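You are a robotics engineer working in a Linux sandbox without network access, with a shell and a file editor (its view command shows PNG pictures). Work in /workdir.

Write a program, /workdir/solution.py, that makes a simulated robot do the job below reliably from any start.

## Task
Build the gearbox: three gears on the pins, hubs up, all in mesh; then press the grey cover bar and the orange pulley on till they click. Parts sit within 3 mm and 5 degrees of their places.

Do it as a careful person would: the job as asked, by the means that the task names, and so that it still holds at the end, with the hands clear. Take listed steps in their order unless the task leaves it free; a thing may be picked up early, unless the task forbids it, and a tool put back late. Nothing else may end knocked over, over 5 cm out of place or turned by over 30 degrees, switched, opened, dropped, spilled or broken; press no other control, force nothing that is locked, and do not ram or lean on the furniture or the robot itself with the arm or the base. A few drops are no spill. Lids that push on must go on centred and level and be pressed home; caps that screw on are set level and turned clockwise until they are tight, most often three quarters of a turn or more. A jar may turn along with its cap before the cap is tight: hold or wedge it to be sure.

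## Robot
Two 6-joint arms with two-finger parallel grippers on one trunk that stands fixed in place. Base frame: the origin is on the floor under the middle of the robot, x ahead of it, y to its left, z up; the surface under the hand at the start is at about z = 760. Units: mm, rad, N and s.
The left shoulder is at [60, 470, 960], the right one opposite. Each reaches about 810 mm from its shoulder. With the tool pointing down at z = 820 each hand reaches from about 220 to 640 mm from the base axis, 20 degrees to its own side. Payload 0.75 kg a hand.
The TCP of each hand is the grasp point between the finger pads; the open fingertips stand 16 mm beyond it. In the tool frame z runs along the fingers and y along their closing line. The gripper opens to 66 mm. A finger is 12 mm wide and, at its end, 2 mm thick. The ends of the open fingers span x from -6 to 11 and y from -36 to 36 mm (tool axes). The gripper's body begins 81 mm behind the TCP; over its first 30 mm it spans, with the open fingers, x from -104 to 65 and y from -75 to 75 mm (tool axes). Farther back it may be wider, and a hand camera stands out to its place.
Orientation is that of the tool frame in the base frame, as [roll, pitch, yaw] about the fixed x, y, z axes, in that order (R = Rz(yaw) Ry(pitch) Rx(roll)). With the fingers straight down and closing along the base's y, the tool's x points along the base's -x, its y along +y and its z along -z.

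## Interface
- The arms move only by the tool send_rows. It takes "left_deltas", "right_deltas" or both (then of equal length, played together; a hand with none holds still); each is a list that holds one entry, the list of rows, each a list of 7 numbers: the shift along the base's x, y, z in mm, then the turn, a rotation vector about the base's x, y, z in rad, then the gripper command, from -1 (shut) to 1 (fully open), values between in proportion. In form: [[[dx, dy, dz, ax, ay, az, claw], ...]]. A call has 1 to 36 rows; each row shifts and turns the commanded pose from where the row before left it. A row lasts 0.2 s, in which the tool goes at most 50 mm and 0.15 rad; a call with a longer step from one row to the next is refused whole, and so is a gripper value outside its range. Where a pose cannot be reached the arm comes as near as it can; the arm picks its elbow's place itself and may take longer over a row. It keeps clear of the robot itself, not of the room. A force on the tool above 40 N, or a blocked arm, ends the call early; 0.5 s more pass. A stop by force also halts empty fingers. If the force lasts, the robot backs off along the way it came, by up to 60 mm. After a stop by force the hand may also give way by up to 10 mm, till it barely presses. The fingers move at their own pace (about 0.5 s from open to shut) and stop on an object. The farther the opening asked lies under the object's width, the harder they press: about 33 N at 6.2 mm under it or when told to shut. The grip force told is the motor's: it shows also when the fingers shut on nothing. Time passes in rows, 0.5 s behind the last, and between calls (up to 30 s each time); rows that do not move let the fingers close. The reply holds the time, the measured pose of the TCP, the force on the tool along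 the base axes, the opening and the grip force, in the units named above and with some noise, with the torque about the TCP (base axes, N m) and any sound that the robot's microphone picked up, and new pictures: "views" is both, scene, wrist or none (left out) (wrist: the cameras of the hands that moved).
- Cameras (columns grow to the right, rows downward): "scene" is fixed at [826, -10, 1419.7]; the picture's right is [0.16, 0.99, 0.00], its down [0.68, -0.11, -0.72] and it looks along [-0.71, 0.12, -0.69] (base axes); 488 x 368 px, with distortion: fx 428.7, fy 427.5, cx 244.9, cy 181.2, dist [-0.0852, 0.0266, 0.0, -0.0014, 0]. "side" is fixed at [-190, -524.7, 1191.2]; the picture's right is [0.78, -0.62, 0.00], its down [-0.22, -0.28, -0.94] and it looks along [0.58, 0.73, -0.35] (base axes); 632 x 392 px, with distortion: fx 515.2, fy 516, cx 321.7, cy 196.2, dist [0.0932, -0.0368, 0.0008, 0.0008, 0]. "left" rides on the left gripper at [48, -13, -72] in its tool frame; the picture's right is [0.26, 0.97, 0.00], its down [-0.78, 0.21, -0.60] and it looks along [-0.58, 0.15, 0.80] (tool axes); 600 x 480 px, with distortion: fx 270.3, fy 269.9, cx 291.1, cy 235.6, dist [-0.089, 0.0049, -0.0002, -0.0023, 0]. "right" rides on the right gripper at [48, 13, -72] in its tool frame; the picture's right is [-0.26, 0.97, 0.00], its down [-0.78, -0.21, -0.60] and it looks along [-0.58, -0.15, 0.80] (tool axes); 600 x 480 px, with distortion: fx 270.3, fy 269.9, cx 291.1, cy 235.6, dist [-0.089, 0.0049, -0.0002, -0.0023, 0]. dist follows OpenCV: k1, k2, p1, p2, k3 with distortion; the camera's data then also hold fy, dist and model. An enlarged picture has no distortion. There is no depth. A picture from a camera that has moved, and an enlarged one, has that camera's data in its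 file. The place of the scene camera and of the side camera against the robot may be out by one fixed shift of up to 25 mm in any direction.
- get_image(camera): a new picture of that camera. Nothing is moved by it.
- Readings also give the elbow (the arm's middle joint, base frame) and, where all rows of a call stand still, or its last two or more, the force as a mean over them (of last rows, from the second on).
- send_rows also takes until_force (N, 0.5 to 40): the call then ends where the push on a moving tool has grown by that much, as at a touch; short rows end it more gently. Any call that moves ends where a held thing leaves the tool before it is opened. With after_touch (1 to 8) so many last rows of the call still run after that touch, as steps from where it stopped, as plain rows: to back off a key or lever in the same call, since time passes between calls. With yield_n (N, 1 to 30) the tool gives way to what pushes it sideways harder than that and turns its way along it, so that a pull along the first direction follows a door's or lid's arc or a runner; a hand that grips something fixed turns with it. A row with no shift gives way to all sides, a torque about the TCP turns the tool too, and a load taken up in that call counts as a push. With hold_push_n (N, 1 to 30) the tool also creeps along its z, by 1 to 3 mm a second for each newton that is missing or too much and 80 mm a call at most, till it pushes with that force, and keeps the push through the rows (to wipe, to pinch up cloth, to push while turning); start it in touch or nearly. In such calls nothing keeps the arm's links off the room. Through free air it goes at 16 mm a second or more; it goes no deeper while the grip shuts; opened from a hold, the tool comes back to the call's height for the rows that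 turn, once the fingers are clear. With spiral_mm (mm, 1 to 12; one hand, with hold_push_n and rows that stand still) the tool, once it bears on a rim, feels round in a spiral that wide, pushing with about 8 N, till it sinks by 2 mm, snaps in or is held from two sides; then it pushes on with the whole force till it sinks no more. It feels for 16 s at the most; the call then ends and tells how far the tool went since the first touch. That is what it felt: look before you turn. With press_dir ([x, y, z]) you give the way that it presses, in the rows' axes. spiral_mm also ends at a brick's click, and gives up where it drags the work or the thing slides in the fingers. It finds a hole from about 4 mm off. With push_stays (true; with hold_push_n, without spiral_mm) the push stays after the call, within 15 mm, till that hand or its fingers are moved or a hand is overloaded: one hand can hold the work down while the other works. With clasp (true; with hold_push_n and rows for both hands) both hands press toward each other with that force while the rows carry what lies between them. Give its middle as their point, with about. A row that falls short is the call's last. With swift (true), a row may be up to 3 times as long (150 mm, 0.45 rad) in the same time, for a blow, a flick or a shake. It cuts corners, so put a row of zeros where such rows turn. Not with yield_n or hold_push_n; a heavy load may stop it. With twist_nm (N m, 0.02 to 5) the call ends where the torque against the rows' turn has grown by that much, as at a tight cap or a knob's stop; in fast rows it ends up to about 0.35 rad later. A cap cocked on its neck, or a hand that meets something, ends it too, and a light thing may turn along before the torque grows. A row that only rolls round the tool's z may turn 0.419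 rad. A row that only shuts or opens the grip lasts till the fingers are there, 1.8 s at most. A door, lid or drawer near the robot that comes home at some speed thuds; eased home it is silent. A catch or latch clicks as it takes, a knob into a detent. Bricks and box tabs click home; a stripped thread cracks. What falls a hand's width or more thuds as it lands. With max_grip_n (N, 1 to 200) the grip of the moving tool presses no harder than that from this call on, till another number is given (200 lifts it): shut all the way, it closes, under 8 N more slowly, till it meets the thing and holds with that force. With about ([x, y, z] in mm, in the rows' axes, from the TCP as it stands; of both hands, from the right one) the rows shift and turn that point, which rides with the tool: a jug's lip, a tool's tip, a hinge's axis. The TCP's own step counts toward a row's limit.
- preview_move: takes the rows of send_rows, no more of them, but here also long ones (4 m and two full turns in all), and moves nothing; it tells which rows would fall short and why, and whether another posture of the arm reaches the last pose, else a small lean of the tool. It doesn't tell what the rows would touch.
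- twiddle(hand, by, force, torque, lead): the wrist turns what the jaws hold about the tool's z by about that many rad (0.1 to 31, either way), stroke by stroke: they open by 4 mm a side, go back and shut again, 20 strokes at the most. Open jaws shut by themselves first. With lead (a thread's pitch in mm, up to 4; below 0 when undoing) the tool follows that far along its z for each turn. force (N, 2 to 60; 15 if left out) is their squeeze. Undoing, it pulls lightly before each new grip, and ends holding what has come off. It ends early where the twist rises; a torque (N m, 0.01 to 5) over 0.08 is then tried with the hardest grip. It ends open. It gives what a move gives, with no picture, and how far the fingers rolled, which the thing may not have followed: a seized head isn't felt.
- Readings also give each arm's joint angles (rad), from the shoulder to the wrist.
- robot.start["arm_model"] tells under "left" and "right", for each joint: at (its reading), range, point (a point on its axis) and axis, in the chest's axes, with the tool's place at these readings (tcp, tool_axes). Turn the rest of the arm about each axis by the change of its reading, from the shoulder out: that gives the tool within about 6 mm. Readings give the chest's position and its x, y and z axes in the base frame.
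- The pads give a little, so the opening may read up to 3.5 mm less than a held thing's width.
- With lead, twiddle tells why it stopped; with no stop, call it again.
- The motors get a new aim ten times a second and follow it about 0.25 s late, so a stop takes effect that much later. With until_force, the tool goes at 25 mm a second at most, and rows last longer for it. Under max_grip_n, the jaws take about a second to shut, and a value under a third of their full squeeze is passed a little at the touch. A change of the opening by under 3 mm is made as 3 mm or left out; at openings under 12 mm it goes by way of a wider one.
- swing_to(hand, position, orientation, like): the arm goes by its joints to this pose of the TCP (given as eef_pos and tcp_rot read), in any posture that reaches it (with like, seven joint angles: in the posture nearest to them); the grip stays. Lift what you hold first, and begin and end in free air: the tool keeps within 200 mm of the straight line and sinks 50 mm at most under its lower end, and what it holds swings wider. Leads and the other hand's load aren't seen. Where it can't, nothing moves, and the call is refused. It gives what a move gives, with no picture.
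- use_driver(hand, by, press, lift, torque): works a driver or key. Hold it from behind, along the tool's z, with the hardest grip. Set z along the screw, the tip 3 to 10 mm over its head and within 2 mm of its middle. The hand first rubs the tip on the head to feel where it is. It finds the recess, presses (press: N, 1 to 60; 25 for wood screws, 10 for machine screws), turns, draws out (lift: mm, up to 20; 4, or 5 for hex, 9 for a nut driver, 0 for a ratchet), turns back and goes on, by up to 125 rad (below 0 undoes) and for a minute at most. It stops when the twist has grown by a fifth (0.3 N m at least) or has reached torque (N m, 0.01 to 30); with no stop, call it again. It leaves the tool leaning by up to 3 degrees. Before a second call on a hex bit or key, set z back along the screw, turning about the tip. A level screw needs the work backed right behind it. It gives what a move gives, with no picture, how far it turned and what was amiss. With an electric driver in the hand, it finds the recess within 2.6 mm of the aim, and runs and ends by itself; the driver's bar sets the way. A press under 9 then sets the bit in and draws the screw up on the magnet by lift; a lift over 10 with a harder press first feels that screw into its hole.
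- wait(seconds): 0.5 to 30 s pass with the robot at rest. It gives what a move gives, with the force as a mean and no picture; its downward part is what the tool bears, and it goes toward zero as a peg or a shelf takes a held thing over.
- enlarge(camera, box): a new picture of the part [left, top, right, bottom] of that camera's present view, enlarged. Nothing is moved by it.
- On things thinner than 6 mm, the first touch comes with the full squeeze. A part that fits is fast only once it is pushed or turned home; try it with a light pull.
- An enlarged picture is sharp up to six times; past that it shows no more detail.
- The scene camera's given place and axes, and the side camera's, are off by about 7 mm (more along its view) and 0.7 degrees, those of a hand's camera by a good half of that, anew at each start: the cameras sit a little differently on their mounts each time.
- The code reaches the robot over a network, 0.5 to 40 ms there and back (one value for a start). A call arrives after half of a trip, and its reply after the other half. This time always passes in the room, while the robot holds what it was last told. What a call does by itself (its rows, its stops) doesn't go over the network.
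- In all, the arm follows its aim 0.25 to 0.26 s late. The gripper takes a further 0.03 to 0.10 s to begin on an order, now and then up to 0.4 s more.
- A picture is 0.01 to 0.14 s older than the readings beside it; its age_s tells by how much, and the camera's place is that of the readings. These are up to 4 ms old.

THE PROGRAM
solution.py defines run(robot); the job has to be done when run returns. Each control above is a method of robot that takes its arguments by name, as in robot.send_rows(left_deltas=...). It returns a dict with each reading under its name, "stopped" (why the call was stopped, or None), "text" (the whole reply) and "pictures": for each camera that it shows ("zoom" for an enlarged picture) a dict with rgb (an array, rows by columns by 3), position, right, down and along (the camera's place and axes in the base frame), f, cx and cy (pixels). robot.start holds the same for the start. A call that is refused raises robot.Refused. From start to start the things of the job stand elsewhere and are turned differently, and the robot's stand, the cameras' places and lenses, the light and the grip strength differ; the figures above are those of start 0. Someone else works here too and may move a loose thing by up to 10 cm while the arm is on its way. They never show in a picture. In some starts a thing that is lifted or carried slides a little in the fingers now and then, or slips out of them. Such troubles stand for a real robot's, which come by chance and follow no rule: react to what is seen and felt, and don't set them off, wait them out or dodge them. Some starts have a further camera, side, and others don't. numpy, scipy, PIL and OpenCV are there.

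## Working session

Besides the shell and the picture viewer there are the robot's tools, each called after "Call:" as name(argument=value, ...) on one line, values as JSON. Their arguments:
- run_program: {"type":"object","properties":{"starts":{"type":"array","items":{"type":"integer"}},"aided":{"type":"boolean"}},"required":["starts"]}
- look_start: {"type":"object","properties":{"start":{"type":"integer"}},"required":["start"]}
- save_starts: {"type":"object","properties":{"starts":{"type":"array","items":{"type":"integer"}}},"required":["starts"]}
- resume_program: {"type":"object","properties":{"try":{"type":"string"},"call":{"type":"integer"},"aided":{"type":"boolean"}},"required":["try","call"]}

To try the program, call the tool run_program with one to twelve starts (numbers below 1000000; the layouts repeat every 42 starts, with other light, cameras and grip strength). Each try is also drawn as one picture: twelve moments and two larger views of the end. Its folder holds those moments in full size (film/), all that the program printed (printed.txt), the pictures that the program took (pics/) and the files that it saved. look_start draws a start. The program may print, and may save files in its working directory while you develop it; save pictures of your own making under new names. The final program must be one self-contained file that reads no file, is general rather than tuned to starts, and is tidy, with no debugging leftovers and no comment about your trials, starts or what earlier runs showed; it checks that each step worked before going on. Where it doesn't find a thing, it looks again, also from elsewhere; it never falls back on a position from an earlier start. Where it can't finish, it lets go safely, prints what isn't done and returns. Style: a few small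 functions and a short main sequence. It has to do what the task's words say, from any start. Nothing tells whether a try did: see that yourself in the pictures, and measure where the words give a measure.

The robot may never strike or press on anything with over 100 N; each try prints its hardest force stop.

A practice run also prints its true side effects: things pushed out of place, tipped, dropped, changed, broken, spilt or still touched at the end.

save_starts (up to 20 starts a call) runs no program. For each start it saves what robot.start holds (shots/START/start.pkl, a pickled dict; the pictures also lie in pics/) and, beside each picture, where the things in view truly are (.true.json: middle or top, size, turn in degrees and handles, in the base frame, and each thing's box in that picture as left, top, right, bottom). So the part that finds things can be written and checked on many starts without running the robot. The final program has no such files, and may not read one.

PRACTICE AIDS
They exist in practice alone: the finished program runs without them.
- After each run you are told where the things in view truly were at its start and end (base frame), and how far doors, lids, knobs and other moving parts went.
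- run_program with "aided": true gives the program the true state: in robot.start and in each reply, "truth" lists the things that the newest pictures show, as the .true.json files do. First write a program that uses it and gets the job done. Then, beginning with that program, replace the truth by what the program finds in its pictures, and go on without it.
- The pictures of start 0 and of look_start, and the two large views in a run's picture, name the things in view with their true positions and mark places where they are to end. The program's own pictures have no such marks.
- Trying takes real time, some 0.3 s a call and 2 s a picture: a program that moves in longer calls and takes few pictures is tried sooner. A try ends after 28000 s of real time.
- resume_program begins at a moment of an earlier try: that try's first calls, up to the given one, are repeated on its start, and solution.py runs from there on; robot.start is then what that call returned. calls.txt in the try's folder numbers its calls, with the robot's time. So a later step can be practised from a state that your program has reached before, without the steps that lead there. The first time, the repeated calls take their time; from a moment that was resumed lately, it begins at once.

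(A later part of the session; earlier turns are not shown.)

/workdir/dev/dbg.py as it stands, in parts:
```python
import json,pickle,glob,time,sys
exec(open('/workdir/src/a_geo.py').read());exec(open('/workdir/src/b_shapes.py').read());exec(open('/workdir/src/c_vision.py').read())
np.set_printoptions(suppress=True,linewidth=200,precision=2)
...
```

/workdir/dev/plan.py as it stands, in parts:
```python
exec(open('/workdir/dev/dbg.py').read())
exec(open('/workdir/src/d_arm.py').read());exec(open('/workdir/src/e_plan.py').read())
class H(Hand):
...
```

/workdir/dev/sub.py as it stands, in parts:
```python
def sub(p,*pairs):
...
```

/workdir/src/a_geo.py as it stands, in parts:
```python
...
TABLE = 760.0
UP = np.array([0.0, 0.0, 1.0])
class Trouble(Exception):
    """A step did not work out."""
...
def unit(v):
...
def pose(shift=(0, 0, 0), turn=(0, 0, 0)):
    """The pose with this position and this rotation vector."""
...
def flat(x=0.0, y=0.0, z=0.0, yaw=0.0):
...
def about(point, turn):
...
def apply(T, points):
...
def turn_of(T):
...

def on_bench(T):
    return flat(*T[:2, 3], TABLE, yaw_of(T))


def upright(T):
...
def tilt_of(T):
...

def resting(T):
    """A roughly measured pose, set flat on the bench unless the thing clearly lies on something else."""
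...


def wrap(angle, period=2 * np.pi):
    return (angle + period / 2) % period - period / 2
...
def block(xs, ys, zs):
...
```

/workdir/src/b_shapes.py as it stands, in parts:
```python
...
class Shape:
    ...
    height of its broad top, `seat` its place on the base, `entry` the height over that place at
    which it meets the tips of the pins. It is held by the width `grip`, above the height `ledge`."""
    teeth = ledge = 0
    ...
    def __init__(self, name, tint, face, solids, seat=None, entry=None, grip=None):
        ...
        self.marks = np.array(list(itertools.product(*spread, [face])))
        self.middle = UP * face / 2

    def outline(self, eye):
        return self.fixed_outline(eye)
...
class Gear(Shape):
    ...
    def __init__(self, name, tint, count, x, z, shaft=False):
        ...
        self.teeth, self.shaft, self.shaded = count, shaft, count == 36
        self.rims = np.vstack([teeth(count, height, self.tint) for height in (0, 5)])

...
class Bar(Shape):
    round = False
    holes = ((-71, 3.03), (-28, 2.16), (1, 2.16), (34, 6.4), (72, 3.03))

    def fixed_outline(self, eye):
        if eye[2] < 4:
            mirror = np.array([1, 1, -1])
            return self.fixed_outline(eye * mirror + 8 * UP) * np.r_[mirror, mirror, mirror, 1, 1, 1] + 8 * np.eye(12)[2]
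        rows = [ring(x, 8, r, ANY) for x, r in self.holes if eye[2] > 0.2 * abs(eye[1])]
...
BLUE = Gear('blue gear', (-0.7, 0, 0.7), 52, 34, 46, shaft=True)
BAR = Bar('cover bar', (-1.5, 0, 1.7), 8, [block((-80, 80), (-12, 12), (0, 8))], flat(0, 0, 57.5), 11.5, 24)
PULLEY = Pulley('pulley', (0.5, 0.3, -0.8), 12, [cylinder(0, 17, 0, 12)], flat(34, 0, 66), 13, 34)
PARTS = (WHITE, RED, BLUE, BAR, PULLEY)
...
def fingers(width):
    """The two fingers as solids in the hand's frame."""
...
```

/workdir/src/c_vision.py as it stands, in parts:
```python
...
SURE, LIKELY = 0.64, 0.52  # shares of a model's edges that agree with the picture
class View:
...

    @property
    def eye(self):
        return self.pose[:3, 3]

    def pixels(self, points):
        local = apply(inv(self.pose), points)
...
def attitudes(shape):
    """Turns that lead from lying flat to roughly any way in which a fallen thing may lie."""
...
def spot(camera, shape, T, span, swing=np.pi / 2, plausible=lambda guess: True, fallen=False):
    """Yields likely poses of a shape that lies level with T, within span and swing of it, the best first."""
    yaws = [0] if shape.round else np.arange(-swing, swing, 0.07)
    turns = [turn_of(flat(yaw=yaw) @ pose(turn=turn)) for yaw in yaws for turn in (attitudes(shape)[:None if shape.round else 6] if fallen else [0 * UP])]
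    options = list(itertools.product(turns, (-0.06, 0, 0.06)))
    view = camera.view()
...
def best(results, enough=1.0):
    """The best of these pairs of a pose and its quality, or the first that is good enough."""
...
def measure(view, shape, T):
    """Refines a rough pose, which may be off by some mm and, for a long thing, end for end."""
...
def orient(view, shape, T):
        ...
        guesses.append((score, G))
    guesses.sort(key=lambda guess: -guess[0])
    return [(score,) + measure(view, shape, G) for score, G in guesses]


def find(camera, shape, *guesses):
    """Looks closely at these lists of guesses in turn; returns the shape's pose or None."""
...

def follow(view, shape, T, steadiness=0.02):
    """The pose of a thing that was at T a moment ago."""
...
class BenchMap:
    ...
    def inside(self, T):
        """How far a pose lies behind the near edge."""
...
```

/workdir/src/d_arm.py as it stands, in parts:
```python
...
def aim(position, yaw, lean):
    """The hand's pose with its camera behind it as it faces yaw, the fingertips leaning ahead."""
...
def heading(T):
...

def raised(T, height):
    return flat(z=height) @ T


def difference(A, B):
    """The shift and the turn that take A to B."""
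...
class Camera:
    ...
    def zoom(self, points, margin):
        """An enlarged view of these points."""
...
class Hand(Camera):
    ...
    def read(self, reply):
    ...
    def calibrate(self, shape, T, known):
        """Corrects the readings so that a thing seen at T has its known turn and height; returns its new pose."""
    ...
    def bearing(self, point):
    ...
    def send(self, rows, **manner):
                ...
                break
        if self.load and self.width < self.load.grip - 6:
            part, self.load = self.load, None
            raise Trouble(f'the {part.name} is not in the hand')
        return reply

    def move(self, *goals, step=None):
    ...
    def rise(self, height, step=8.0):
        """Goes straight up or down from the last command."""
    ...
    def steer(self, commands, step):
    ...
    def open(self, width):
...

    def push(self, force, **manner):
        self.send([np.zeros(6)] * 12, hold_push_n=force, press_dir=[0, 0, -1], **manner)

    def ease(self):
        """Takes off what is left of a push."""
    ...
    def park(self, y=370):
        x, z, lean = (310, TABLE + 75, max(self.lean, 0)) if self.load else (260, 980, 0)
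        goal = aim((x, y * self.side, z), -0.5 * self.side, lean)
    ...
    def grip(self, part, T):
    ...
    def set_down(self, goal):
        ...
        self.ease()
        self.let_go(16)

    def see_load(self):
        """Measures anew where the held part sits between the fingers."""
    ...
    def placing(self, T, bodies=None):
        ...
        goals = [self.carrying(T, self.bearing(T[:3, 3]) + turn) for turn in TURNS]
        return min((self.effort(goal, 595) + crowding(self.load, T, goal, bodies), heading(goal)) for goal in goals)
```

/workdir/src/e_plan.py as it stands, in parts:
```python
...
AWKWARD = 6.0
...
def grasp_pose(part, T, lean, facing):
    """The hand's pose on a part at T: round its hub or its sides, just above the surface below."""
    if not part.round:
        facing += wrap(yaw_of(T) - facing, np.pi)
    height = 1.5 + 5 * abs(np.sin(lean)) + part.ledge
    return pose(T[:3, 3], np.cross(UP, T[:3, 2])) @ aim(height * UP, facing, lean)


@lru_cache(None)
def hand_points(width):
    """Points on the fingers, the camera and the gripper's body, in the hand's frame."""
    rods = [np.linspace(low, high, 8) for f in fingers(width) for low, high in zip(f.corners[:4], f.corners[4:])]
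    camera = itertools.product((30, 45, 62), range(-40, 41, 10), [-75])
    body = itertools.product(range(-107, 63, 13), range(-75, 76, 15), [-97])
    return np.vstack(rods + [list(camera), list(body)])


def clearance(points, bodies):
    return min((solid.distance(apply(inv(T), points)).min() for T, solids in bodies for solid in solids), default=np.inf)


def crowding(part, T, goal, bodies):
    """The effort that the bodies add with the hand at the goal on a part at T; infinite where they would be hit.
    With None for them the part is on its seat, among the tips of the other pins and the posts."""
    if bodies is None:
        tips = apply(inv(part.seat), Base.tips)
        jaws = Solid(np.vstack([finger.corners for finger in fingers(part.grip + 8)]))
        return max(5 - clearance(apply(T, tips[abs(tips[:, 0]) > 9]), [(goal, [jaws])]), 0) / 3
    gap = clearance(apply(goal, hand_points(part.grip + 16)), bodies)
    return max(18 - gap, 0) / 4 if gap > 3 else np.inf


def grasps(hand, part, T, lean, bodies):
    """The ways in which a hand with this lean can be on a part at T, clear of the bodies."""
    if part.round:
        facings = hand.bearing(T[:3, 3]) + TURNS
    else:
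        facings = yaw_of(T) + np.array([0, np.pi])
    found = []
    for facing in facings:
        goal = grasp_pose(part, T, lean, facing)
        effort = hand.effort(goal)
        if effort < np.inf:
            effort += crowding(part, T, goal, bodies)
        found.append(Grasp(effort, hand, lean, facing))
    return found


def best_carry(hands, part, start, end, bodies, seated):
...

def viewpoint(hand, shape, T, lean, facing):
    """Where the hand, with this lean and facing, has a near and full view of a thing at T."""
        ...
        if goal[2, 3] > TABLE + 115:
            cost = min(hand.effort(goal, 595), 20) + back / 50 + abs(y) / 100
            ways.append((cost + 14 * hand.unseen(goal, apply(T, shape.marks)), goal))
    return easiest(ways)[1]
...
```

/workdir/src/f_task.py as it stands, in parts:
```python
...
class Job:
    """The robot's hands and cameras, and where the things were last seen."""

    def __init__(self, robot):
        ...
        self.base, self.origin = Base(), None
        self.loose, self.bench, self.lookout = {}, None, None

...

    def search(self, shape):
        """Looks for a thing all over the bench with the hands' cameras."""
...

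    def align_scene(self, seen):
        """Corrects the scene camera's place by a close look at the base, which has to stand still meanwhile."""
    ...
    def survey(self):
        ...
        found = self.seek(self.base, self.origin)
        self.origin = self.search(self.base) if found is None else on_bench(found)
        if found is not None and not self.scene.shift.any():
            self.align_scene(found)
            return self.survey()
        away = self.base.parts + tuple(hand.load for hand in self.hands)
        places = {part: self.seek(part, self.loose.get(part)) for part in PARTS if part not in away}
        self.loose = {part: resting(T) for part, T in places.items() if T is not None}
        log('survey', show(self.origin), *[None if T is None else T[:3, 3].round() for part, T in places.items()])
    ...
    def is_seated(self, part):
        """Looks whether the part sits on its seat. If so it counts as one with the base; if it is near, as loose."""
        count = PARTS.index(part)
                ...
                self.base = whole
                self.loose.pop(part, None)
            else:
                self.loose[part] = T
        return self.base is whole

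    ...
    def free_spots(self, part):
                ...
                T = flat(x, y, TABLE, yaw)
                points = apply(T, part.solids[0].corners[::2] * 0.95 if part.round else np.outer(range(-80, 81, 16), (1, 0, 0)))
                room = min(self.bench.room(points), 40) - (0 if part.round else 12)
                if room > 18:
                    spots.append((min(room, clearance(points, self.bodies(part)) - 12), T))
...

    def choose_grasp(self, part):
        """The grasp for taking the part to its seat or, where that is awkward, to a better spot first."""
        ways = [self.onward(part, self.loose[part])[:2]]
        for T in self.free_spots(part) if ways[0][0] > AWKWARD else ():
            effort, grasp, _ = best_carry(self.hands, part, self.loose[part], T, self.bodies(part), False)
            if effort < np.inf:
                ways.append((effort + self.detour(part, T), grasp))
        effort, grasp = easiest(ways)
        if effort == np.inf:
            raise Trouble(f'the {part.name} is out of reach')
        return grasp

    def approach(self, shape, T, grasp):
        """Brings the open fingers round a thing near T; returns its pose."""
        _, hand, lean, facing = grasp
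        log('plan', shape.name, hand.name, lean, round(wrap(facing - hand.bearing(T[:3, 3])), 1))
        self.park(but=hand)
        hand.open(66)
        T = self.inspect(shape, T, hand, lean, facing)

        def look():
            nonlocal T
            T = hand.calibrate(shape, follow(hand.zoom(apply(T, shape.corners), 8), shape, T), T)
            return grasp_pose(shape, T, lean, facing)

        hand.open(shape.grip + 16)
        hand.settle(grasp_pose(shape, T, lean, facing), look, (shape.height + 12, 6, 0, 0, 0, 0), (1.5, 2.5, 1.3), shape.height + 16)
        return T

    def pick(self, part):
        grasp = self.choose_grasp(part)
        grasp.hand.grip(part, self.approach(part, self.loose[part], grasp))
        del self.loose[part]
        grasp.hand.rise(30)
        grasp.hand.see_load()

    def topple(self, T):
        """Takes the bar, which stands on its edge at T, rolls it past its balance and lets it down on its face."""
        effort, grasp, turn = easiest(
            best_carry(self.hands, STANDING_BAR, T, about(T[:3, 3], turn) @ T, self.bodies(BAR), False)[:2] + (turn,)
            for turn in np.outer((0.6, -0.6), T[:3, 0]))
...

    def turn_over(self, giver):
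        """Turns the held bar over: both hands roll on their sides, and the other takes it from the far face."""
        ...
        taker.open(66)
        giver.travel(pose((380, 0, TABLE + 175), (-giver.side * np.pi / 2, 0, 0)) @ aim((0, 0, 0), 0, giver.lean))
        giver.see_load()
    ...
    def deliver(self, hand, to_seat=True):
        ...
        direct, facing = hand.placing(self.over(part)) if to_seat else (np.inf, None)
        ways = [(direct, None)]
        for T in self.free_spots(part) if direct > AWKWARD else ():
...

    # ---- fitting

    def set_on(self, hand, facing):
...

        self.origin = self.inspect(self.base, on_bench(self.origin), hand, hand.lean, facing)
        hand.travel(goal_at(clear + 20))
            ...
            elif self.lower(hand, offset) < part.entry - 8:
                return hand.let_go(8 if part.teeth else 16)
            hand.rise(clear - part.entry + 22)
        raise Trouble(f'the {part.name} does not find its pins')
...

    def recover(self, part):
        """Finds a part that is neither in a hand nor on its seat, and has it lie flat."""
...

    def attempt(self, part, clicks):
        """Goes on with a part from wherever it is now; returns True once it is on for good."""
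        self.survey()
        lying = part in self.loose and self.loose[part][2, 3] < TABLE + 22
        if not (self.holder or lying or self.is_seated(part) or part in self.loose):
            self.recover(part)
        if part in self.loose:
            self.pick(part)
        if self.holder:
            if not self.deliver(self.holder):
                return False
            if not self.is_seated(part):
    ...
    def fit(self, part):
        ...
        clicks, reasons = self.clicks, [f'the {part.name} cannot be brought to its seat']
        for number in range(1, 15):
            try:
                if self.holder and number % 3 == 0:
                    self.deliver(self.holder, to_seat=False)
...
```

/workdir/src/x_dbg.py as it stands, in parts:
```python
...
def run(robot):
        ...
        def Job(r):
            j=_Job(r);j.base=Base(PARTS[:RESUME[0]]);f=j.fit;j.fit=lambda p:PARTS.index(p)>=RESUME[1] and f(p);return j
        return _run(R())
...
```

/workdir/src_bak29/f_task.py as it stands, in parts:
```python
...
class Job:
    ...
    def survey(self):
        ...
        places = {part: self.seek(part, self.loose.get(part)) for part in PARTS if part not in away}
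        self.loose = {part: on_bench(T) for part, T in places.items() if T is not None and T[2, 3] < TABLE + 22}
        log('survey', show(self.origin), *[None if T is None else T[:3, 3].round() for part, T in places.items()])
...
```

```bash
cd /workdir; python3 - <<'E'
exec(open('dev/sub.py').read())
block('src/a_geo.py','def resting(T):','def wrap(','')
p='src/b_shapes.py'
sub(p,('''    which it meets the tips of the pins. It is held by the width `grip`, above the height `ledge`."""''',
'''    which it meets the tips of the pins. It is held by the width `grip`, above the height `ledge`;
    after a fall by any of its `spans`, each a frame whose y runs across it and the width there."""'''),
('''        self.middle = UP * face / 2
''','''        self.middle = UP * face / 2
        self.spans = [(pose(self.middle), grip)]
'''),
('''        self.rims = np.vstack(''','''        self.spans = [(pose(self.middle), count + 2), (flat(z=11.5), self.grip)]
        self.rims = np.vstack('''),
('''(34, 6.4), (72, 3.03))
''','''(34, 6.4), (72, 3.03))

    def __init__(self):
        super().__init__('cover bar', (-1.5, 0, 1.7), 8, [block((-80, 80), (-12, 12), (0, 8))], flat(0, 0, 57.5), 11.5, 24)
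        self.spans = [(pose((x, 0, 4), (roll, 0, 0)), width) for x in (0, -40, 40) for roll, width in ((0, 24), (np.pi / 2, 8))]
'''),
('''BAR = Bar('cover bar', (-1.5, 0, 1.7), 8, [block((-80, 80), (-12, 12), (0, 8))], flat(0, 0, 57.5), 11.5, 24)
''','''BAR = Bar()
'''))
p='src/c_vision.py'
sub(p,('''    yaws = [0] if shape.round else np.arange(-swing, swing, 0.07)
    turns = [turn_of(flat(yaw=yaw) @ pose(turn=turn)) for yaw in yaws for turn in (attitudes(shape)[:None if shape.round else 6] if fallen else [0 * UP])]
''','''    if shape.round:
        turns = attitudes(shape) if fallen else [0 * UP]
    else:
        turns = np.outer(np.arange(-swing, swing, 0.07), UP)
'''),
('''    guesses.sort(key=lambda guess: -guess[0])
    return [(score,) + measure(view, shape, G) for score, G in guesses]
''','''    distinct = []
    for _, G in sorted(guesses, key=lambda guess: -guess[0]):
        if all(G[:3, 2] @ other[:3, 2] < 0.99 for other in distinct):
            distinct.append(G)
    return best((measure(view, shape, G) for G in distinct[:9]), 0.9)
'''))
block(p,'def find(','def follow(','''def find(camera, shape, *guesses, fallen=False):
    """Looks closely at these lists of guesses in turn; returns the shape's pose or None."""
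    refine, margin = (orient, 22) if fallen else (measure, 14)
    T, quality = best((refine(camera.zoom(apply(guess, shape.corners), margin), shape, guess)
                       for guess in itertools.chain(*guesses)), SURE)
    return T if quality > LIKELY else None


def resting(shape, T):
    """A roughly measured pose, set level if it nearly is, and on the bench unless it lies on something else."""
    if T[2, 2] < 0 and not shape.teeth:
        T = T @ about(shape.middle, (np.pi, 0, 0))
    if tilt_of(T) < 0.1:
        T = upright(T)
    gap = apply(T, shape.corners)[:, 2].min() - TABLE
    return raised(T, -gap) if gap < 18 else T


''')
p='src/d_arm.py'
sub(p,('''def raised(T, height):
    return flat(z=height) @ T
''','''def lean_of(T):
    return np.arcsin(flat(yaw=heading(T))[:3, 0] @ T[:3, 2])
'''),
('''    @property
    def lean(self):
        return np.arcsin(flat(yaw=heading(self.pose))[:3, 0] @ self.pose[:3, 2])

''',''),
('max(self.lean, 0)','max(lean_of(self.pose), 0)'),
('''        if self.load and self.width < self.load.grip - 6:''','''        if self.load and (self.width < 4 or 'left the tool' in reply['text']):'''),
('''        part, self.load = self.load, None
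        self.open(part.grip + by)
        self.rise(40)
''','''        self.load = None
        self.open(self.width + by)
'''),
('''        self.let_go(16)
''','''        self.let_go(16)
        self.steer([self.command @ flat(z=-45)], 8)
'''),
('''        return min((self.effort(goal, 595) + crowding(self.load, T, goal, bodies), heading(goal)) for goal in goals)''',
'''        return min((self.effort(goal, 595) + crowding(self.load, T, goal, bodies, self.width), heading(goal)) for goal in goals)'''))
sub('src/a_geo.py',('''def on_bench(T):''','''def raised(T, height):
    return flat(z=height) @ T


def on_bench(T):'''))
p='src/e_plan.py'
sub(p,('''    """The hand's pose on a part at T: round its hub or its sides, just above the surface below."""''',
'''    """The hand's pose on a level part at T: round its hub or its sides, just above the surface below."""'''),
('''    height = 1.5 + 5 * abs(np.sin(lean)) + part.ledge
    return pose(T[:3, 3], np.cross(UP, T[:3, 2])) @ aim(height * UP, facing, lean)''',
'''    return aim(T[:3, 3] + UP * (1.5 + 5 * abs(np.sin(lean)) + part.ledge), facing, lean)'''),
('''    rods = [np.linspace(low, high, 8) for f in fingers(width) for low, high in zip(f.corners[:4], f.corners[4:])]
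''','''    rods = [np.linspace(low, high, 12) for f in fingers(width) for low, high in zip(f.corners[:4], f.corners[4:])]
    rods += [(rods[k] + rods[k + 2]) / 2 for k in (0, 1, 4, 5)]
'''),
('def crowding(part, T, goal, bodies):','def crowding(part, T, goal, bodies, width):'),
('hand_points(part.grip + 16)','hand_points(round(width) + 16)'),
('crowding(part, T, goal, bodies)\n','crowding(part, T, goal, bodies, part.grip)\n'),
('''def viewpoint(''','''@lru_cache(None)
def holds(part):
    """All the ways of gripping a fallen part: the hand's pose in the part's frame, and the opening for it."""
    found, angles = [], np.arange(24) * np.pi / 12
    for (frame, width), yaw, pitch in itertools.product(part.spans, angles[::1 if part.round else 12], angles):
        found.append((frame @ flat(yaw=yaw) @ pose(turn=(0, pitch, 0)) @ flat(z=3), width + 12))
    return found


def lowest(T, width):
    """The height of the lowest point of a hand at T, with a margin that grows from its fingertips to its body."""
    points = hand_points(round(width))
    return (apply(T, points)[:, 2] + 0.2 * points[:, 2]).min()


def lays(part, held, width):
    """The flattest ways of setting a held part down on the plane z = 0, each as its tilt and its pose."""
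    start = pose(turn=(np.pi * (held[2, 2] > 0 and not part.teeth), 0, 0)) @ pose(-part.middle)
    axis = unit(np.cross(UP, (start @ inv(held))[:3, 2]))
    found = []
    for tilt in np.arange(0, 2.7, 0.15):
        T = pose(turn=tilt * axis) @ start
        T = raised(T, -apply(T, part.corners)[:, 2].min())
        if lowest(T @ inv(held), width) > -4:
            found.append((tilt, T))
    return found[:4]


def edge_on(shape, T, goal):
    """The effort that it adds if the camera of a hand at the goal sees too little of a round thing's face."""
    sight = unit(apply(goal, (45, 0, -88)) - T[:3, 3])
    return 25 * max(0.5 - abs(sight @ T[:3, 2]), 0) * shape.round


def best_hold(hands, part, T, bodies):
    """The easiest way of taking a fallen part from above so that it can be laid flatter: effort, hand, pose, opening."""
    ways = [(np.inf, None, None, None)]
    for hold, width in holds(part):
        goal = T @ hold
        effort, hand = easiest((hand.effort(goal), hand) for hand in hands)
        if effort < np.inf and goal[2, 2] < -0.6 and lowest(goal, width) > TABLE - 1.5:
            swept = np.vstack([apply(raised(goal, height), hand_points(width)) for height in (0, 7, 18, 32)])
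            gap = clearance(swept, bodies) if clearance(swept, [(T, part.solids)]) > 0.5 else 0
            for tilt, _ in lays(part, inv(hold), width)[:gap > 1.5]:
                aside = norm(hold[:2, 3]) / 20
                ways.append((effort + 6 * tilt + max(10 - gap, 0) + aside + edge_on(part, T, goal), hand, goal, width))
    return easiest(ways)


def viewpoint('''),
('''+ back / 50 + abs(y) / 100
''','''+ back / 50 + abs(y) / 100 + edge_on(shape, T, goal)
'''))
p='src/f_task.py'
sub(p,('''    """The robot's hands and cameras, and where the things were last seen."""''',
'''    """The robot's hands and cameras, and where the things were last seen. The `loose` parts lie
    where they were found; the one that is `astray` has been taken up and may be anywhere since."""'''),
('''        self.loose, self.bench, self.lookout = {}, None, None''','''        self.loose, self.astray, self.bench, self.lookout = {}, None, None, None'''))
block(p,'    def search(self, shape):','    def align_scene(','''    def search(self, shape, first=(), fallen=False):
        """Looks for a thing with the hands' cameras, at these poses first and then all over the bench."""
        for T in [*first, *(flat(x, y, TABLE) for y in (0, -160, 160, -320, 320) for x in (330, 480))]:
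            with suppress(Trouble):
                hand, lean, facing = self.stance(T[:3, 3] + 90 * UP)
                if fallen and norm((T - self.origin)[:2, 3]) < 130:
                    with suppress(Trouble):
                        self.origin = self.inspect(self.base, on_bench(self.origin), hand, lean, facing)
                hand.travel(viewpoint(hand, shape, T, lean, facing))
                found = find(hand, shape, spot(hand, shape, flat(*T[:3, 3]), 95, fallen=fallen), fallen=fallen)
                if found is not None:
                    log('found', shape.name, show(found), show(resting(shape, found)))
                    return resting(shape, found)
        raise Trouble(f'the {shape.name} is nowhere to be seen')

    def seek_fallen(self, part):
        """Finds a part however it lies: roughly with the scene camera, or else near the base, then from close by."""
        guesses = spot(self.scene, part, flat(400, 0, TABLE + 10), (220, 400), plausible=lambda T: self.bench.inside(T) > 0, fallen=True)
        seen = find(self.scene, part, guesses, fallen=True)
        log('fallen', None if seen is None else show(seen))
        return self.search(part, ([] if seen is None else [seen]) + [raised(self.origin, 40)], fallen=True)

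''')
sub(p,('''        self.origin = self.search(self.base) if found is None else on_bench(found)
''','''        if found is not None or not self.astray:  # a fallen part may cover the base
            self.origin = on_bench(self.search(self.base) if found is None else found)
'''),
('''        away = self.base.parts + tuple(hand.load for hand in self.hands)
''','''        away = self.base.parts + (self.astray,)
'''),
('{part: resting(T) for','{part: on_bench(T) for'),
('''If so it counts as one with the base; if it is near, as loose."""''','''If so it counts as one with the base."""'''),
('''                self.loose.pop(part, None)
            else:
                self.loose[part] = T
''',''))
block(p,'    def choose_grasp(self, part):','    def turn_over(self, giver):','''    def choose_grasp(self, part):
        """The grasp for taking a level part to its seat or, where that is awkward, to a better spot first; or None."""
        ways = [self.onward(part, self.loose[part])[:2]]
        for T in self.free_spots(part) if ways[0][0] > AWKWARD else ():
            effort, grasp, _ = best_carry(self.hands, part, self.loose[part], T, self.bodies(part), False)
            if effort < np.inf:
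                ways.append((effort + self.detour(part, T), grasp))
        effort, grasp = easiest(ways)
        return grasp if effort < np.inf else None

    def approach(self, hand, part, goal, width, clear):
        """Brings the hand down from the height clear to this pose on a loose part, following the part as it looks."""
        T = self.loose[part]
        offset = pose(-apply(T, part.middle)) @ goal
        log('plan', part.name, hand.name, round(lean_of(goal), 2), round(wrap(heading(goal) - hand.bearing(T[:3, 3])), 1), width)
        self.park(but=hand)
        hand.open(66)
        self.loose[part] = self.inspect(part, T, hand, lean_of(goal), heading(goal))

        def look():
            seen = follow(hand.zoom(apply(self.loose[part], part.corners), 8), part, self.loose[part])
            self.loose[part] = hand.calibrate(part, seen, T)
            return pose(apply(self.loose[part], part.middle)) @ offset

        hand.open(width)
        goal = pose(apply(self.loose[part], part.middle)) @ offset
        hand.settle(goal, look, (clear - 4, clear / 5, 0, 0, 0, 0), (1.5, 2.5, 1.3), clear)

    def take(self, hand, part, goal, width, clear):
        self.approach(hand, part, goal, width, clear)
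        self.astray = part
        hand.grip(part, self.loose.pop(part))
        hand.rise(clear)

    def pick(self, part):
        """Takes a loose part up as it is needed; tells if so. Where it lies too badly for that, it is put to rights."""
        T = self.loose[part]
        grasp = self.choose_grasp(part) if tilt_of(T) < 0.1 else None
        if grasp:
            self.take(grasp.hand, part, grasp_pose(part, T, grasp.lean, grasp.facing), part.grip + 16, part.height + 16)
            grasp.hand.see_load()
            return True
        effort, hand, goal, width = best_hold(self.hands, part, T, self.bodies(part))
        log('hold', effort)
        if effort < np.inf:
            self.take(hand, part, goal, width, 48)
            with suppress(Trouble):
                hand.see_load()
            self.deliver(hand, to_seat=False)
        else:
            self.drag(part)
        return False

    def drag(self, part):
        """Draws a part that leaves no room for the fingers into the open, with their shut tips on its top."""
        T, bodies = self.loose[part], self.bodies(part)
        top = apply(T, part.corners)[:, 2].max() * UP + apply(T, part.middle) * (1, 1, 0)
        goals = [(hand, aim(top + 5 * UP, hand.bearing(top) + turn, lean))
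                 for hand in self.hands for lean in LEANS for turn in TURNS]
        effort, hand, goal = easiest((hand.effort(goal) + crowding(part, T, goal, bodies, -16), hand, goal) for hand, goal in goals)
        if effort == np.inf:
            raise Trouble(f'the {part.name} is out of reach')

        def room(shift):
            gaps = [clearance(apply(pose(shift * share) @ T, footprint(part)), bodies) for share in (0.3, 0.6, 1)]
            return min(gaps[0] + 25, gaps[1] + 12, gaps[2], self.bench.inside(pose(shift) @ T), 45) - norm(shift) / 12

        shift = max((flat(yaw=k * np.pi / 8)[:3, 0] * length for k in range(16) for length in (20, 40, 65)), key=room)
        log('drag', shift, room(shift), room(shift * 0))
        self.approach(hand, part, goal, 0, 45)
        hand.rise(-6, 2)
        hand.push(6)
        hand.push(6, shift)
        hand.ease()
        hand.rise(45)

''')
sub(p,('giver.lean))','lean_of(giver.pose)))'),('hand, hand.lean, facing)','hand, lean_of(hand.pose), facing)'),
('''                points = apply(T, part.solids[0].corners[::2] * 0.95 if part.round else np.outer(range(-80, 81, 16), (1, 0, 0)))
                room = min(self.bench.room(points), 40) - (0 if part.round else 12)
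''','''                points = apply(T, footprint(part))
                room = min(self.bench.room(points), 40)
'''),
('''                return hand.let_go(8 if part.teeth else 16)
''','''                hand.let_go(9 if part.teeth else 16)
                return hand.rise(40)
'''))
block(p,'        ways = [(direct, None)]','    # ---- fitting','''        ways = [(direct, None, None)]
        for T in self.free_spots(part) if direct > AWKWARD else ():
            effort, goal, tilt = hand.laying(T, self.bodies(part))
            if effort < np.inf:
                ways.append((effort + self.detour(part, T), goal, tilt))
        effort, aside, tilt = easiest(ways)
        if effort == np.inf:
            raise Trouble(f'there is no place in reach for the {part.name}')
        if aside is None:
            self.set_on(hand, facing)
        else:
            log('lay', round(tilt, 2), round(lean_of(aside), 2), round(effort, 1))
            hand.set_down(aside)
            self.astray = part if tilt > 0.4 else None
        return aside is None

''')
block(p,'    def recover(self, part):','        if self.holder:\n            if not self.deliver','''    def attempt(self, part, clicks):
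        """Goes on with a part from wherever it is now; returns True once it is on for good."""
        self.survey()
        if not (self.holder or part in self.loose or self.is_seated(part)):
            self.loose[part] = self.seek_fallen(part)
        if part in self.loose and not self.pick(part):
            return False
''')
sub(p,('''            self.pick(part)
            self.turn_over(self.holder)
            self.deliver(self.holder, to_seat=False)
''','''            if self.pick(part):
                self.turn_over(self.holder)
                self.deliver(self.holder, to_seat=False)
'''),
('''        for number in range(1, 15):
            try:
                if self.holder and number % 3 == 0:''','''        self.astray = None
        for number in range(1, 19):
            try:
                if self.holder and number % 3 == 0:'''))
sub('src/d_arm.py',('''    def push(self, force, **manner):
        self.send([np.zeros(6)] * 12,''','''    def push(self, force, shift=(0, 0, 0), **manner):
        self.send([np.r_[shift, 0, 0, 0] / 12] * 12,'''))
s=open('src/d_arm.py').read().rstrip('\n')+'''

    def laying(self, spot, bodies):
        """The least effort of setting the load down on this spot, the hand's pose for it and the load's tilt."""
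        ways = [(np.inf, None, None)]
        for tilt, lay in lays(self.load, self.held, self.width + 16):
            effort, facing = self.placing(spot @ lay, bodies)
            ways.append((effort + 6 * tilt, self.carrying(spot @ lay, facing), tilt))
        return easiest(ways)


'''
open('src/d_arm.py','w').write(s)
sub('src/e_plan.py',('''def clearance(''','''@lru_cache(None)
def footprint(part):
    """Points round the part where it lies flat."""
    if part.round:
        return part.solids[0].corners[::2]
    return np.array(list(itertools.product(range(-80, 81, 16), (-12, 12), [0])))


def clearance('''))
E
cat > src/x_r.py <<'E'
RESUME=(0,0)
E
sed -i 's/j.fit=lambda p:PARTS.index(p)>=RESUME\[1\] and f(p);return j/j.fit=lambda p:RESUME[1]<=PARTS.index(p)<=(RESUME+(9,))[2] and f(p);return j/' src/x_dbg.py
./mk.sh x_dbg.py x_r.py; grep -n "\.lean\b" solution.py; python3 - <<'E'
import sys,time;sys.path.insert(0,'/workdir')
from solution import *
for a in (0.5,):
    H=aim((0,0,0),0,a);print(unit(np.cross(UP,H[:3,2])), (pose(turn=.3*unit(np.cross(UP,H[:3,2])))@H)[:3,2], H[:3,2])
E
```

```text
1268:            self.take(grasp.hand, part, grasp_pose(part, T, grasp.lean, grasp.facing), part.grip + 16, part.height + 16)
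[-0.  1.  0.] [ 0.2   0.   -0.98] [ 0.48  0.   -0.88]
```

```bash
cd /workdir && ls && wc -l src/*.py && cat src/a_geo.py src/b_shapes.py
```

```text
__pycache__
dev
m.py
mk.sh
mont.py
mv.sh
pics
runs
shots
solution.py
src
src_bak29
src_bak41
start0
tab.py
v
  117 src/a_geo.py
  211 src/b_shapes.py
  270 src/c_vision.py
  299 src/d_arm.py
  157 src/e_plan.py
  428 src/f_task.py
   45 src/x_col.py
   80 src/x_dbg.py
   64 src/x_exp1.py
   19 src/x_exp2.py
   56 src/x_exp3.py
   73 src/x_exp4.py
   24 src/x_exp5.py
   11 src/x_exp6.py
    1 src/x_r.py
 1855 total
"""Builds the gearbox: three gears on their pins, then the cover bar and the pulley pressed on.

Every pose is a 4x4 matrix in mm. A part's frame lies in the middle of its underside; a hand's
frame lies between its fingertips. Poses are measured by fitting edge models to the pictures.
"""
import copy
import itertools
from collections import namedtuple
from contextlib import suppress
from functools import lru_cache

import cv2
import numpy as np
from numpy.linalg import inv, norm
from scipy.spatial import ConvexHull
from scipy.spatial.transform import Rotation
from scipy.stats import siegelslopes

TABLE = 760.0
UP = np.array([0.0, 0.0, 1.0])


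class Trouble(Exception):
    """A step did not work out."""


# ---------------------------------------------------------------- geometry

def unit(v):
    return v / (norm(v, axis=-1, keepdims=True) + 1e-12)


def pose(shift=(0, 0, 0), turn=(0, 0, 0)):
    """The pose with this position and this rotation vector."""
    T = np.eye(4)
    T[:3, :3] = cv2.Rodrigues(np.array(turn, float))[0]
    T[:3, 3] = shift
    return T


def flat(x=0.0, y=0.0, z=0.0, yaw=0.0):
    return pose((x, y, z), (0, 0, yaw))


def about(point, turn):
    return pose(point, turn) @ pose(-np.asarray(point))


def apply(T, points):
    return np.asarray(points, float) @ T[:3, :3].T + T[:3, 3]


def turn_of(T):
    return Rotation.from_matrix(T[:3, :3]).as_rotvec()


def yaw_of(T):
    return np.arctan2(T[1, 0], T[0, 0])


def raised(T, height):
    return flat(z=height) @ T


def on_bench(T):
    return flat(*T[:2, 3], TABLE, yaw_of(T))


def upright(T):
    return flat(*T[:3, 3], yaw_of(T))


def tilt_of(T):
    return np.arccos(np.clip(T[2, 2], -1, 1))


def wrap(angle, period=2 * np.pi):
    return (angle + period / 2) % period - period / 2


class Solid:
    """A convex body, given by its corners."""

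    def __init__(self, corners):
        self.corners = np.array(corners, float)
        self.planes = np.unique(ConvexHull(self.corners).equations.round(6), axis=0)

    def distance(self, points):
        return (points @ self.planes[:, :3].T + self.planes[:, 3]).max(-1)

    def hides(self, eye, points, margin):
        a = self.planes[:, :3] @ eye + self.planes[:, 3] - margin
        b = points @ self.planes[:, :3].T + self.planes[:, 3] - margin
        t = a / (a - b + 1e-12)
        enter = np.where(a > 0, np.where(b > 0, 2, t), 0).max(-1)
        return enter < np.where((a <= 0) & (b > 0), t, 1).min(-1)


def cylinder(x, r, z0, z1):
    a = np.arange(20) * np.pi / 10
    return Solid([(x + r * np.cos(t), r * np.sin(t), z) for t in a for z in (z0, z1)])


def block(xs, ys, zs):
    return Solid(list(itertools.product(xs, ys, zs)))


def hidden(eye, points, bodies, margin):
    """Which points lie behind one of the bodies, each a pair of a pose and its solids."""
    out = np.zeros(points.shape[:-1], bool)
    for T, solids in bodies:
        local_eye, local = apply(inv(T), eye), apply(inv(T), points)
        for solid in solids:
            out |= solid.hides(local_eye, local, margin)
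    return out


# ---------------------------------------------------------------- edge models
# An edge point is a row of: place, direction, outward normal, and the cue, which is the way
# that the colour inside differs from the colour outside (zero where any difference will do).

ANY, LIGHT, DARK = np.zeros(3), np.ones(3) / 3, -np.ones(3) / 3
BRASS = np.array([0.6, 0.3, -0.9])


def edge_rows(points, directions, normals, cue):
    return np.hstack(np.broadcast_arrays(points, directions, normals, cue))


def ring(x, z, r, cue, y=0.0, gap=1.05):
    a = np.linspace(0, 2 * np.pi, max(14, int(2 * np.pi * r / gap)), endpoint=False)
    normals = np.c_[np.cos(a), np.sin(a), 0 * a]
    return edge_rows([x, y, z] + r * normals, np.cross(UP, normals), normals, cue)


def line(start, end, normal, cue, gap=1.5):
    start, end = np.array(start, float), np.array(end, float)
    n = max(2, int(norm(end - start) / gap))
    points = start + (np.arange(n)[:, None] + 0.5) / n * (end - start)
    return edge_rows(points, unit(end - start), np.array(normal, float), cue)


def flanks(eye, start, end, r, cue, facing=(), gap=1.5):
    """The outline of a rod as seen from the eye; of a rounded edge, the side that is open."""
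    axis = unit(np.subtract(end, start))
    sight = eye - start - axis * ((eye - start) @ axis)
    near = min(r / norm(sight), 1)
    rows = [np.zeros((0, 12))]
    for side in (1, -1):
        n = unit(sight) * near + side * np.cross(axis, unit(sight)) * np.sqrt(1 - near ** 2)
        if all(n @ np.array(f) > -0.15 for f in facing):
            rows.append(line(start + r * n, end + r * n, n, cue, gap))
    return np.vstack(rows)


def tooth_outline(count):
    """Corners of a toothed wheel of module 1, as complex numbers."""
    root, tip = count / 2 - 1.1 + 0.9j, count / 2 + 1 + 0.41j
    tooth = np.array([np.conj(root), np.conj(tip), tip, root])
    return (tooth * np.exp(2j * np.pi * np.arange(count) / count)[:, None]).ravel()


def teeth(count, z, cue):
    corners = tooth_outline(count)
    sides = np.roll(corners, -1) - corners
    side = np.repeat(np.arange(len(corners)), np.tile([2, 1, 2, 1], count))
    p = corners[side] + sides[side] * np.tile([0.3, 0.7, 0.5, 0.3, 0.7, 0.5], count)
    directions = unit(np.c_[sides.real, sides.imag, 0 * sides.real])[side]
    return edge_rows(np.c_[p.real, p.imag, z + 0 * p.real], directions, np.cross(directions, UP), cue)


def within_teeth(count, points):
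    p = points[..., 0] + 1j * points[..., 1]
    p = abs(p) * np.exp(1j * wrap(np.angle(p), 2 * np.pi / count)) - (count / 2 - 1.1)
    return (p.real < 0) | ((p.real < 2.1) & (abs(p.imag) < 0.9 - 0.233 * p.real))


class Shape:
    """What is known of a thing: `tint` is how its colour stands out from the bench, `face` the
    height of its broad top, `seat` its place on the base, `entry` the height over that place at
    which it meets the tips of the pins. It is held by the width `grip`, above the height `ledge`;
    after a fall by any of its `spans`, each a frame whose y runs across it and the width there."""
    teeth = ledge = 0
    round = True

    def __init__(self, name, tint, face, solids, seat=None, entry=None, grip=None):
        self.name, self.tint, self.face, self.solids = name, np.array(tint), face, solids
        self.seat, self.entry, self.grip = seat, entry, grip
        self.corners = np.vstack([solid.corners for solid in solids])
        self.radius = norm(self.corners[:, :2], axis=1).max()
        self.height = self.corners[:, 2].max()
        spread = np.outer(np.abs(self.corners[:, :2]).max(0) + 12, np.linspace(-1, 1, 5))
        self.marks = np.array(list(itertools.product(*spread, [face])))
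        self.middle = UP * face / 2
        self.spans = [(pose(self.middle), grip)]

    def outline(self, eye):
        return self.fixed_outline(eye)

    def fixed_outline(self, eye):
        """The edge points that help to place the base once the thing is on it."""
        return np.zeros((0, 12))

    def edges(self, eye):
        """The edge points that the thing itself does not hide from the eye."""
        rows = self.outline(eye)
        return rows[~hidden(eye, rows[:, :3], [(np.eye(4), self.solids)], -0.1)]


class Gear(Shape):
    ledge = 5

    def __init__(self, name, tint, count, x, z, shaft=False):
        hub = [cylinder(0, 6, 5, 20), cylinder(0, 4.45, 20, 32)] if shaft else [cylinder(0, 8, 5, 16)]
        super().__init__(name, tint, 5, [cylinder(0, count / 2, 0, 5)] + hub, flat(x, 0, z), 64 - z, 12 if shaft else 13)
        self.teeth, self.shaft, self.shaded = count, shaft, count == 36
        self.spans = [(pose(self.middle), count + 2), (flat(z=11.5), self.grip)]
        self.rims = np.vstack([teeth(count, height, self.tint) for height in (0, 5)])

    def outline(self, eye):
        beside = self.rims[:, :3] + 0.25 * self.rims[:, 6:9]
        sight = (eye - beside) / (eye - beside)[:, 2:]
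        passing = beside + sight * (np.linspace(0, 5, 11)[:, None, None] - beside[:, 2:])
        rim = self.rims[~within_teeth(self.teeth, passing).any(0) | (self.rims[:, 2] == 5 * (eye[2] > 0)) & self.shaded]
        top = ring(0, 33, 3.5, ANY) if self.shaft else ring(0, 16, 2.25, DARK, gap=0.35)
        return np.vstack([rim, top, ring(0, 0, 2.25, DARK, gap=0.35), self.fixed_outline(eye)])

    def fixed_outline(self, eye):
        if not self.shaft:
            return np.zeros((0, 12))
        return np.vstack([flanks(eye, (0, 0, 6), (0, 0, 20), 6, ANY), flanks(eye, (0, 0, 22), (0, 0, 31), 4.45, ANY)])


class Pulley(Shape):
    def outline(self, eye):
        return np.vstack([ring(0, z, r, ANY) for z in (0, 12) for r in (4.74, 17)])


class Bar(Shape):
    round = False
    holes = ((-71, 3.03), (-28, 2.16), (1, 2.16), (34, 6.4), (72, 3.03))

    def __init__(self):
        super().__init__('cover bar', (-1.5, 0, 1.7), 8, [block((-80, 80), (-12, 12), (0, 8))], flat(0, 0, 57.5), 11.5, 24)
        self.spans = [(pose((x, 0, 4), (roll, 0, 0)), width) for x in (0, -40, 40) for roll, width in ((0, 24), (np.pi / 2, 8))]

    def fixed_outline(self, eye):
        if eye[2] < 4:
            mirror = np.array([1, 1, -1])
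            return self.fixed_outline(eye * mirror + 8 * UP) * np.r_[mirror, mirror, mirror, 1, 1, 1] + 8 * np.eye(12)[2]
        rows = [ring(x, 8, r, ANY) for x, r in self.holes if eye[2] > 0.2 * abs(eye[1])]
        for s in (1, -1):
            rows += [line((-80, 12 * s, 8), (80, 12 * s, 8), (0, s, 0), ANY, 3),
                     line((80 * s, -12, 8), (80 * s, 12, 8), (s, 0, 0), ANY)]
            if s * eye[1] > 0.5 * eye[2]:
                rows += [line((-80, 12 * s, 0), (80, 12 * s, 0), (0, 0, -1), ANY, 4)]
                rows += [line((x, 12 * s, 0), (x, 12 * s, 8), (x / 80, 0, 0), ANY, 1) for x in (-80, 80)]
        return np.vstack(rows)


class Base(Shape):
    """The base with the parts that are on it so far."""
    round = False
    pins = ((-28, 32), (1, 39), (34, 46))
    posts = (-71, 72)
    tips = [(x, 0, 64) for x, _ in pins] + [(x, 0, 68) for x in posts]

    def __init__(self, parts=()):
        solids = [block((-82, 82), (-34, 34), (0, 29)), cylinder(-52, 7, 30, 37.5)]
        for x, collar in self.pins:
            solids += [cylinder(x, 2, collar, 62), cylinder(x, 4.85, 30, collar - 0.4)]
        for x in self.posts:
            solids += [cylinder(x, 5, 30, 56), cylinder(x, 2.95, 56, 67)]
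        solids += [Solid(apply(part.seat, solid.corners)) for part in parts for solid in part.solids]
        super().__init__('base', DARK * 1.5, 30, solids)
        self.parts = tuple(parts)
        self.marks = np.vstack([self.marks] + [apply(part.seat, part.marks) for part in parts[-1:]])

    def outline(self, eye):
        rows = []
        for x, collar in self.pins:
            foot, top = ring(x, 30, 4.85, BRASS), ring(x, collar - 0.4, 4.85, BRASS)
            towards = (foot[:, 6:9] * (eye - foot[:, :3])).sum(1) > 0
            rows += [foot[towards], top[~towards], ring(x, 64, 1.2, LIGHT),
                     flanks(eye, (x, 0, collar + 1), (x, 0, 60), 2, ANY),
                     flanks(eye, (x, 0, 30.3), (x, 0, collar - 0.7), 4.85, BRASS)]
        for x in self.posts:
            rows += [flanks(eye, (x, 0, 31), (x, 0, 54.5), 5, ANY), flanks(eye, (x, 0, 58), (x, 0, 65), 2.95, ANY)]
        for s in (1, -1):
            rows += [flanks(eye, (-80, 32 * s, 27), (80, 32 * s, 27), 3, DARK, [(0, s, 0), UP], 3.5),
                     flanks(eye, (80 * s, -32, 27), (80 * s, 32, 27), 3, DARK, [(s, 0, 0), UP], 3)]
            for t in (1, -1):
                rows += [ring(75 * s, 30.45, 2.2, LIGHT, 28 * t),
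                         flanks(eye, (80 * s, 32 * t, 6), (80 * s, 32 * t, 27), 3, DARK, [(s, 0, 0), (0, t, 0)], 2)]
        for part in self.parts:
            shift = part.seat[:3, 3]
            rows.append(part.fixed_outline(eye - shift) + np.r_[shift, np.zeros(9)])
        return np.vstack(rows)


WHITE = Gear('white gear', (-0.6, 0, 1.6), 36, -28, 32)
RED = Gear('red gear', (0.8, -0.8, 0), 44, 1, 39)
BLUE = Gear('blue gear', (-0.7, 0, 0.7), 52, 34, 46, shaft=True)
BAR = Bar()
PULLEY = Pulley('pulley', (0.5, 0.3, -0.8), 12, [cylinder(0, 17, 0, 12)], flat(34, 0, 66), 13, 34)
PARTS = (WHITE, RED, BLUE, BAR, PULLEY)
GRIPPER = block((-107, 62), (-75, 75), (-200, -97))
STAND = (np.eye(4), [block((-250, 190), (-700, 700), (780, 837))])


def fingers(width):
    """The two fingers as solids in the hand's frame."""
    half = width / 2
    return [Solid([(x, s * (half + y), -t) for t in (0, 62)
                   for x in (-5 - 0.4 * t, 5 + 0.22 * t) for y in (0, 1.6 + 0.45 * t)]) for s in (1, -1)]


def finger_edges(eye, width):
    rows = []
    for s in (1, -1):
        y = s * width / 2
        rows.append(line((5, y + 1.6 * s, 0), (10, y + 12.35 * s, -25), (0, s, 0), DARK))
        if s * (y - eye[1]) > 6:
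            rows += [line((-5, y, 0), (-14.25, y + 2.5 * s, -25), (-0.3, -s, 0), DARK),
                     line((-4.9, y, 0), (4.9, y, 0), (0, -s, 0), DARK, 1)]
    return np.vstack(rows)
```

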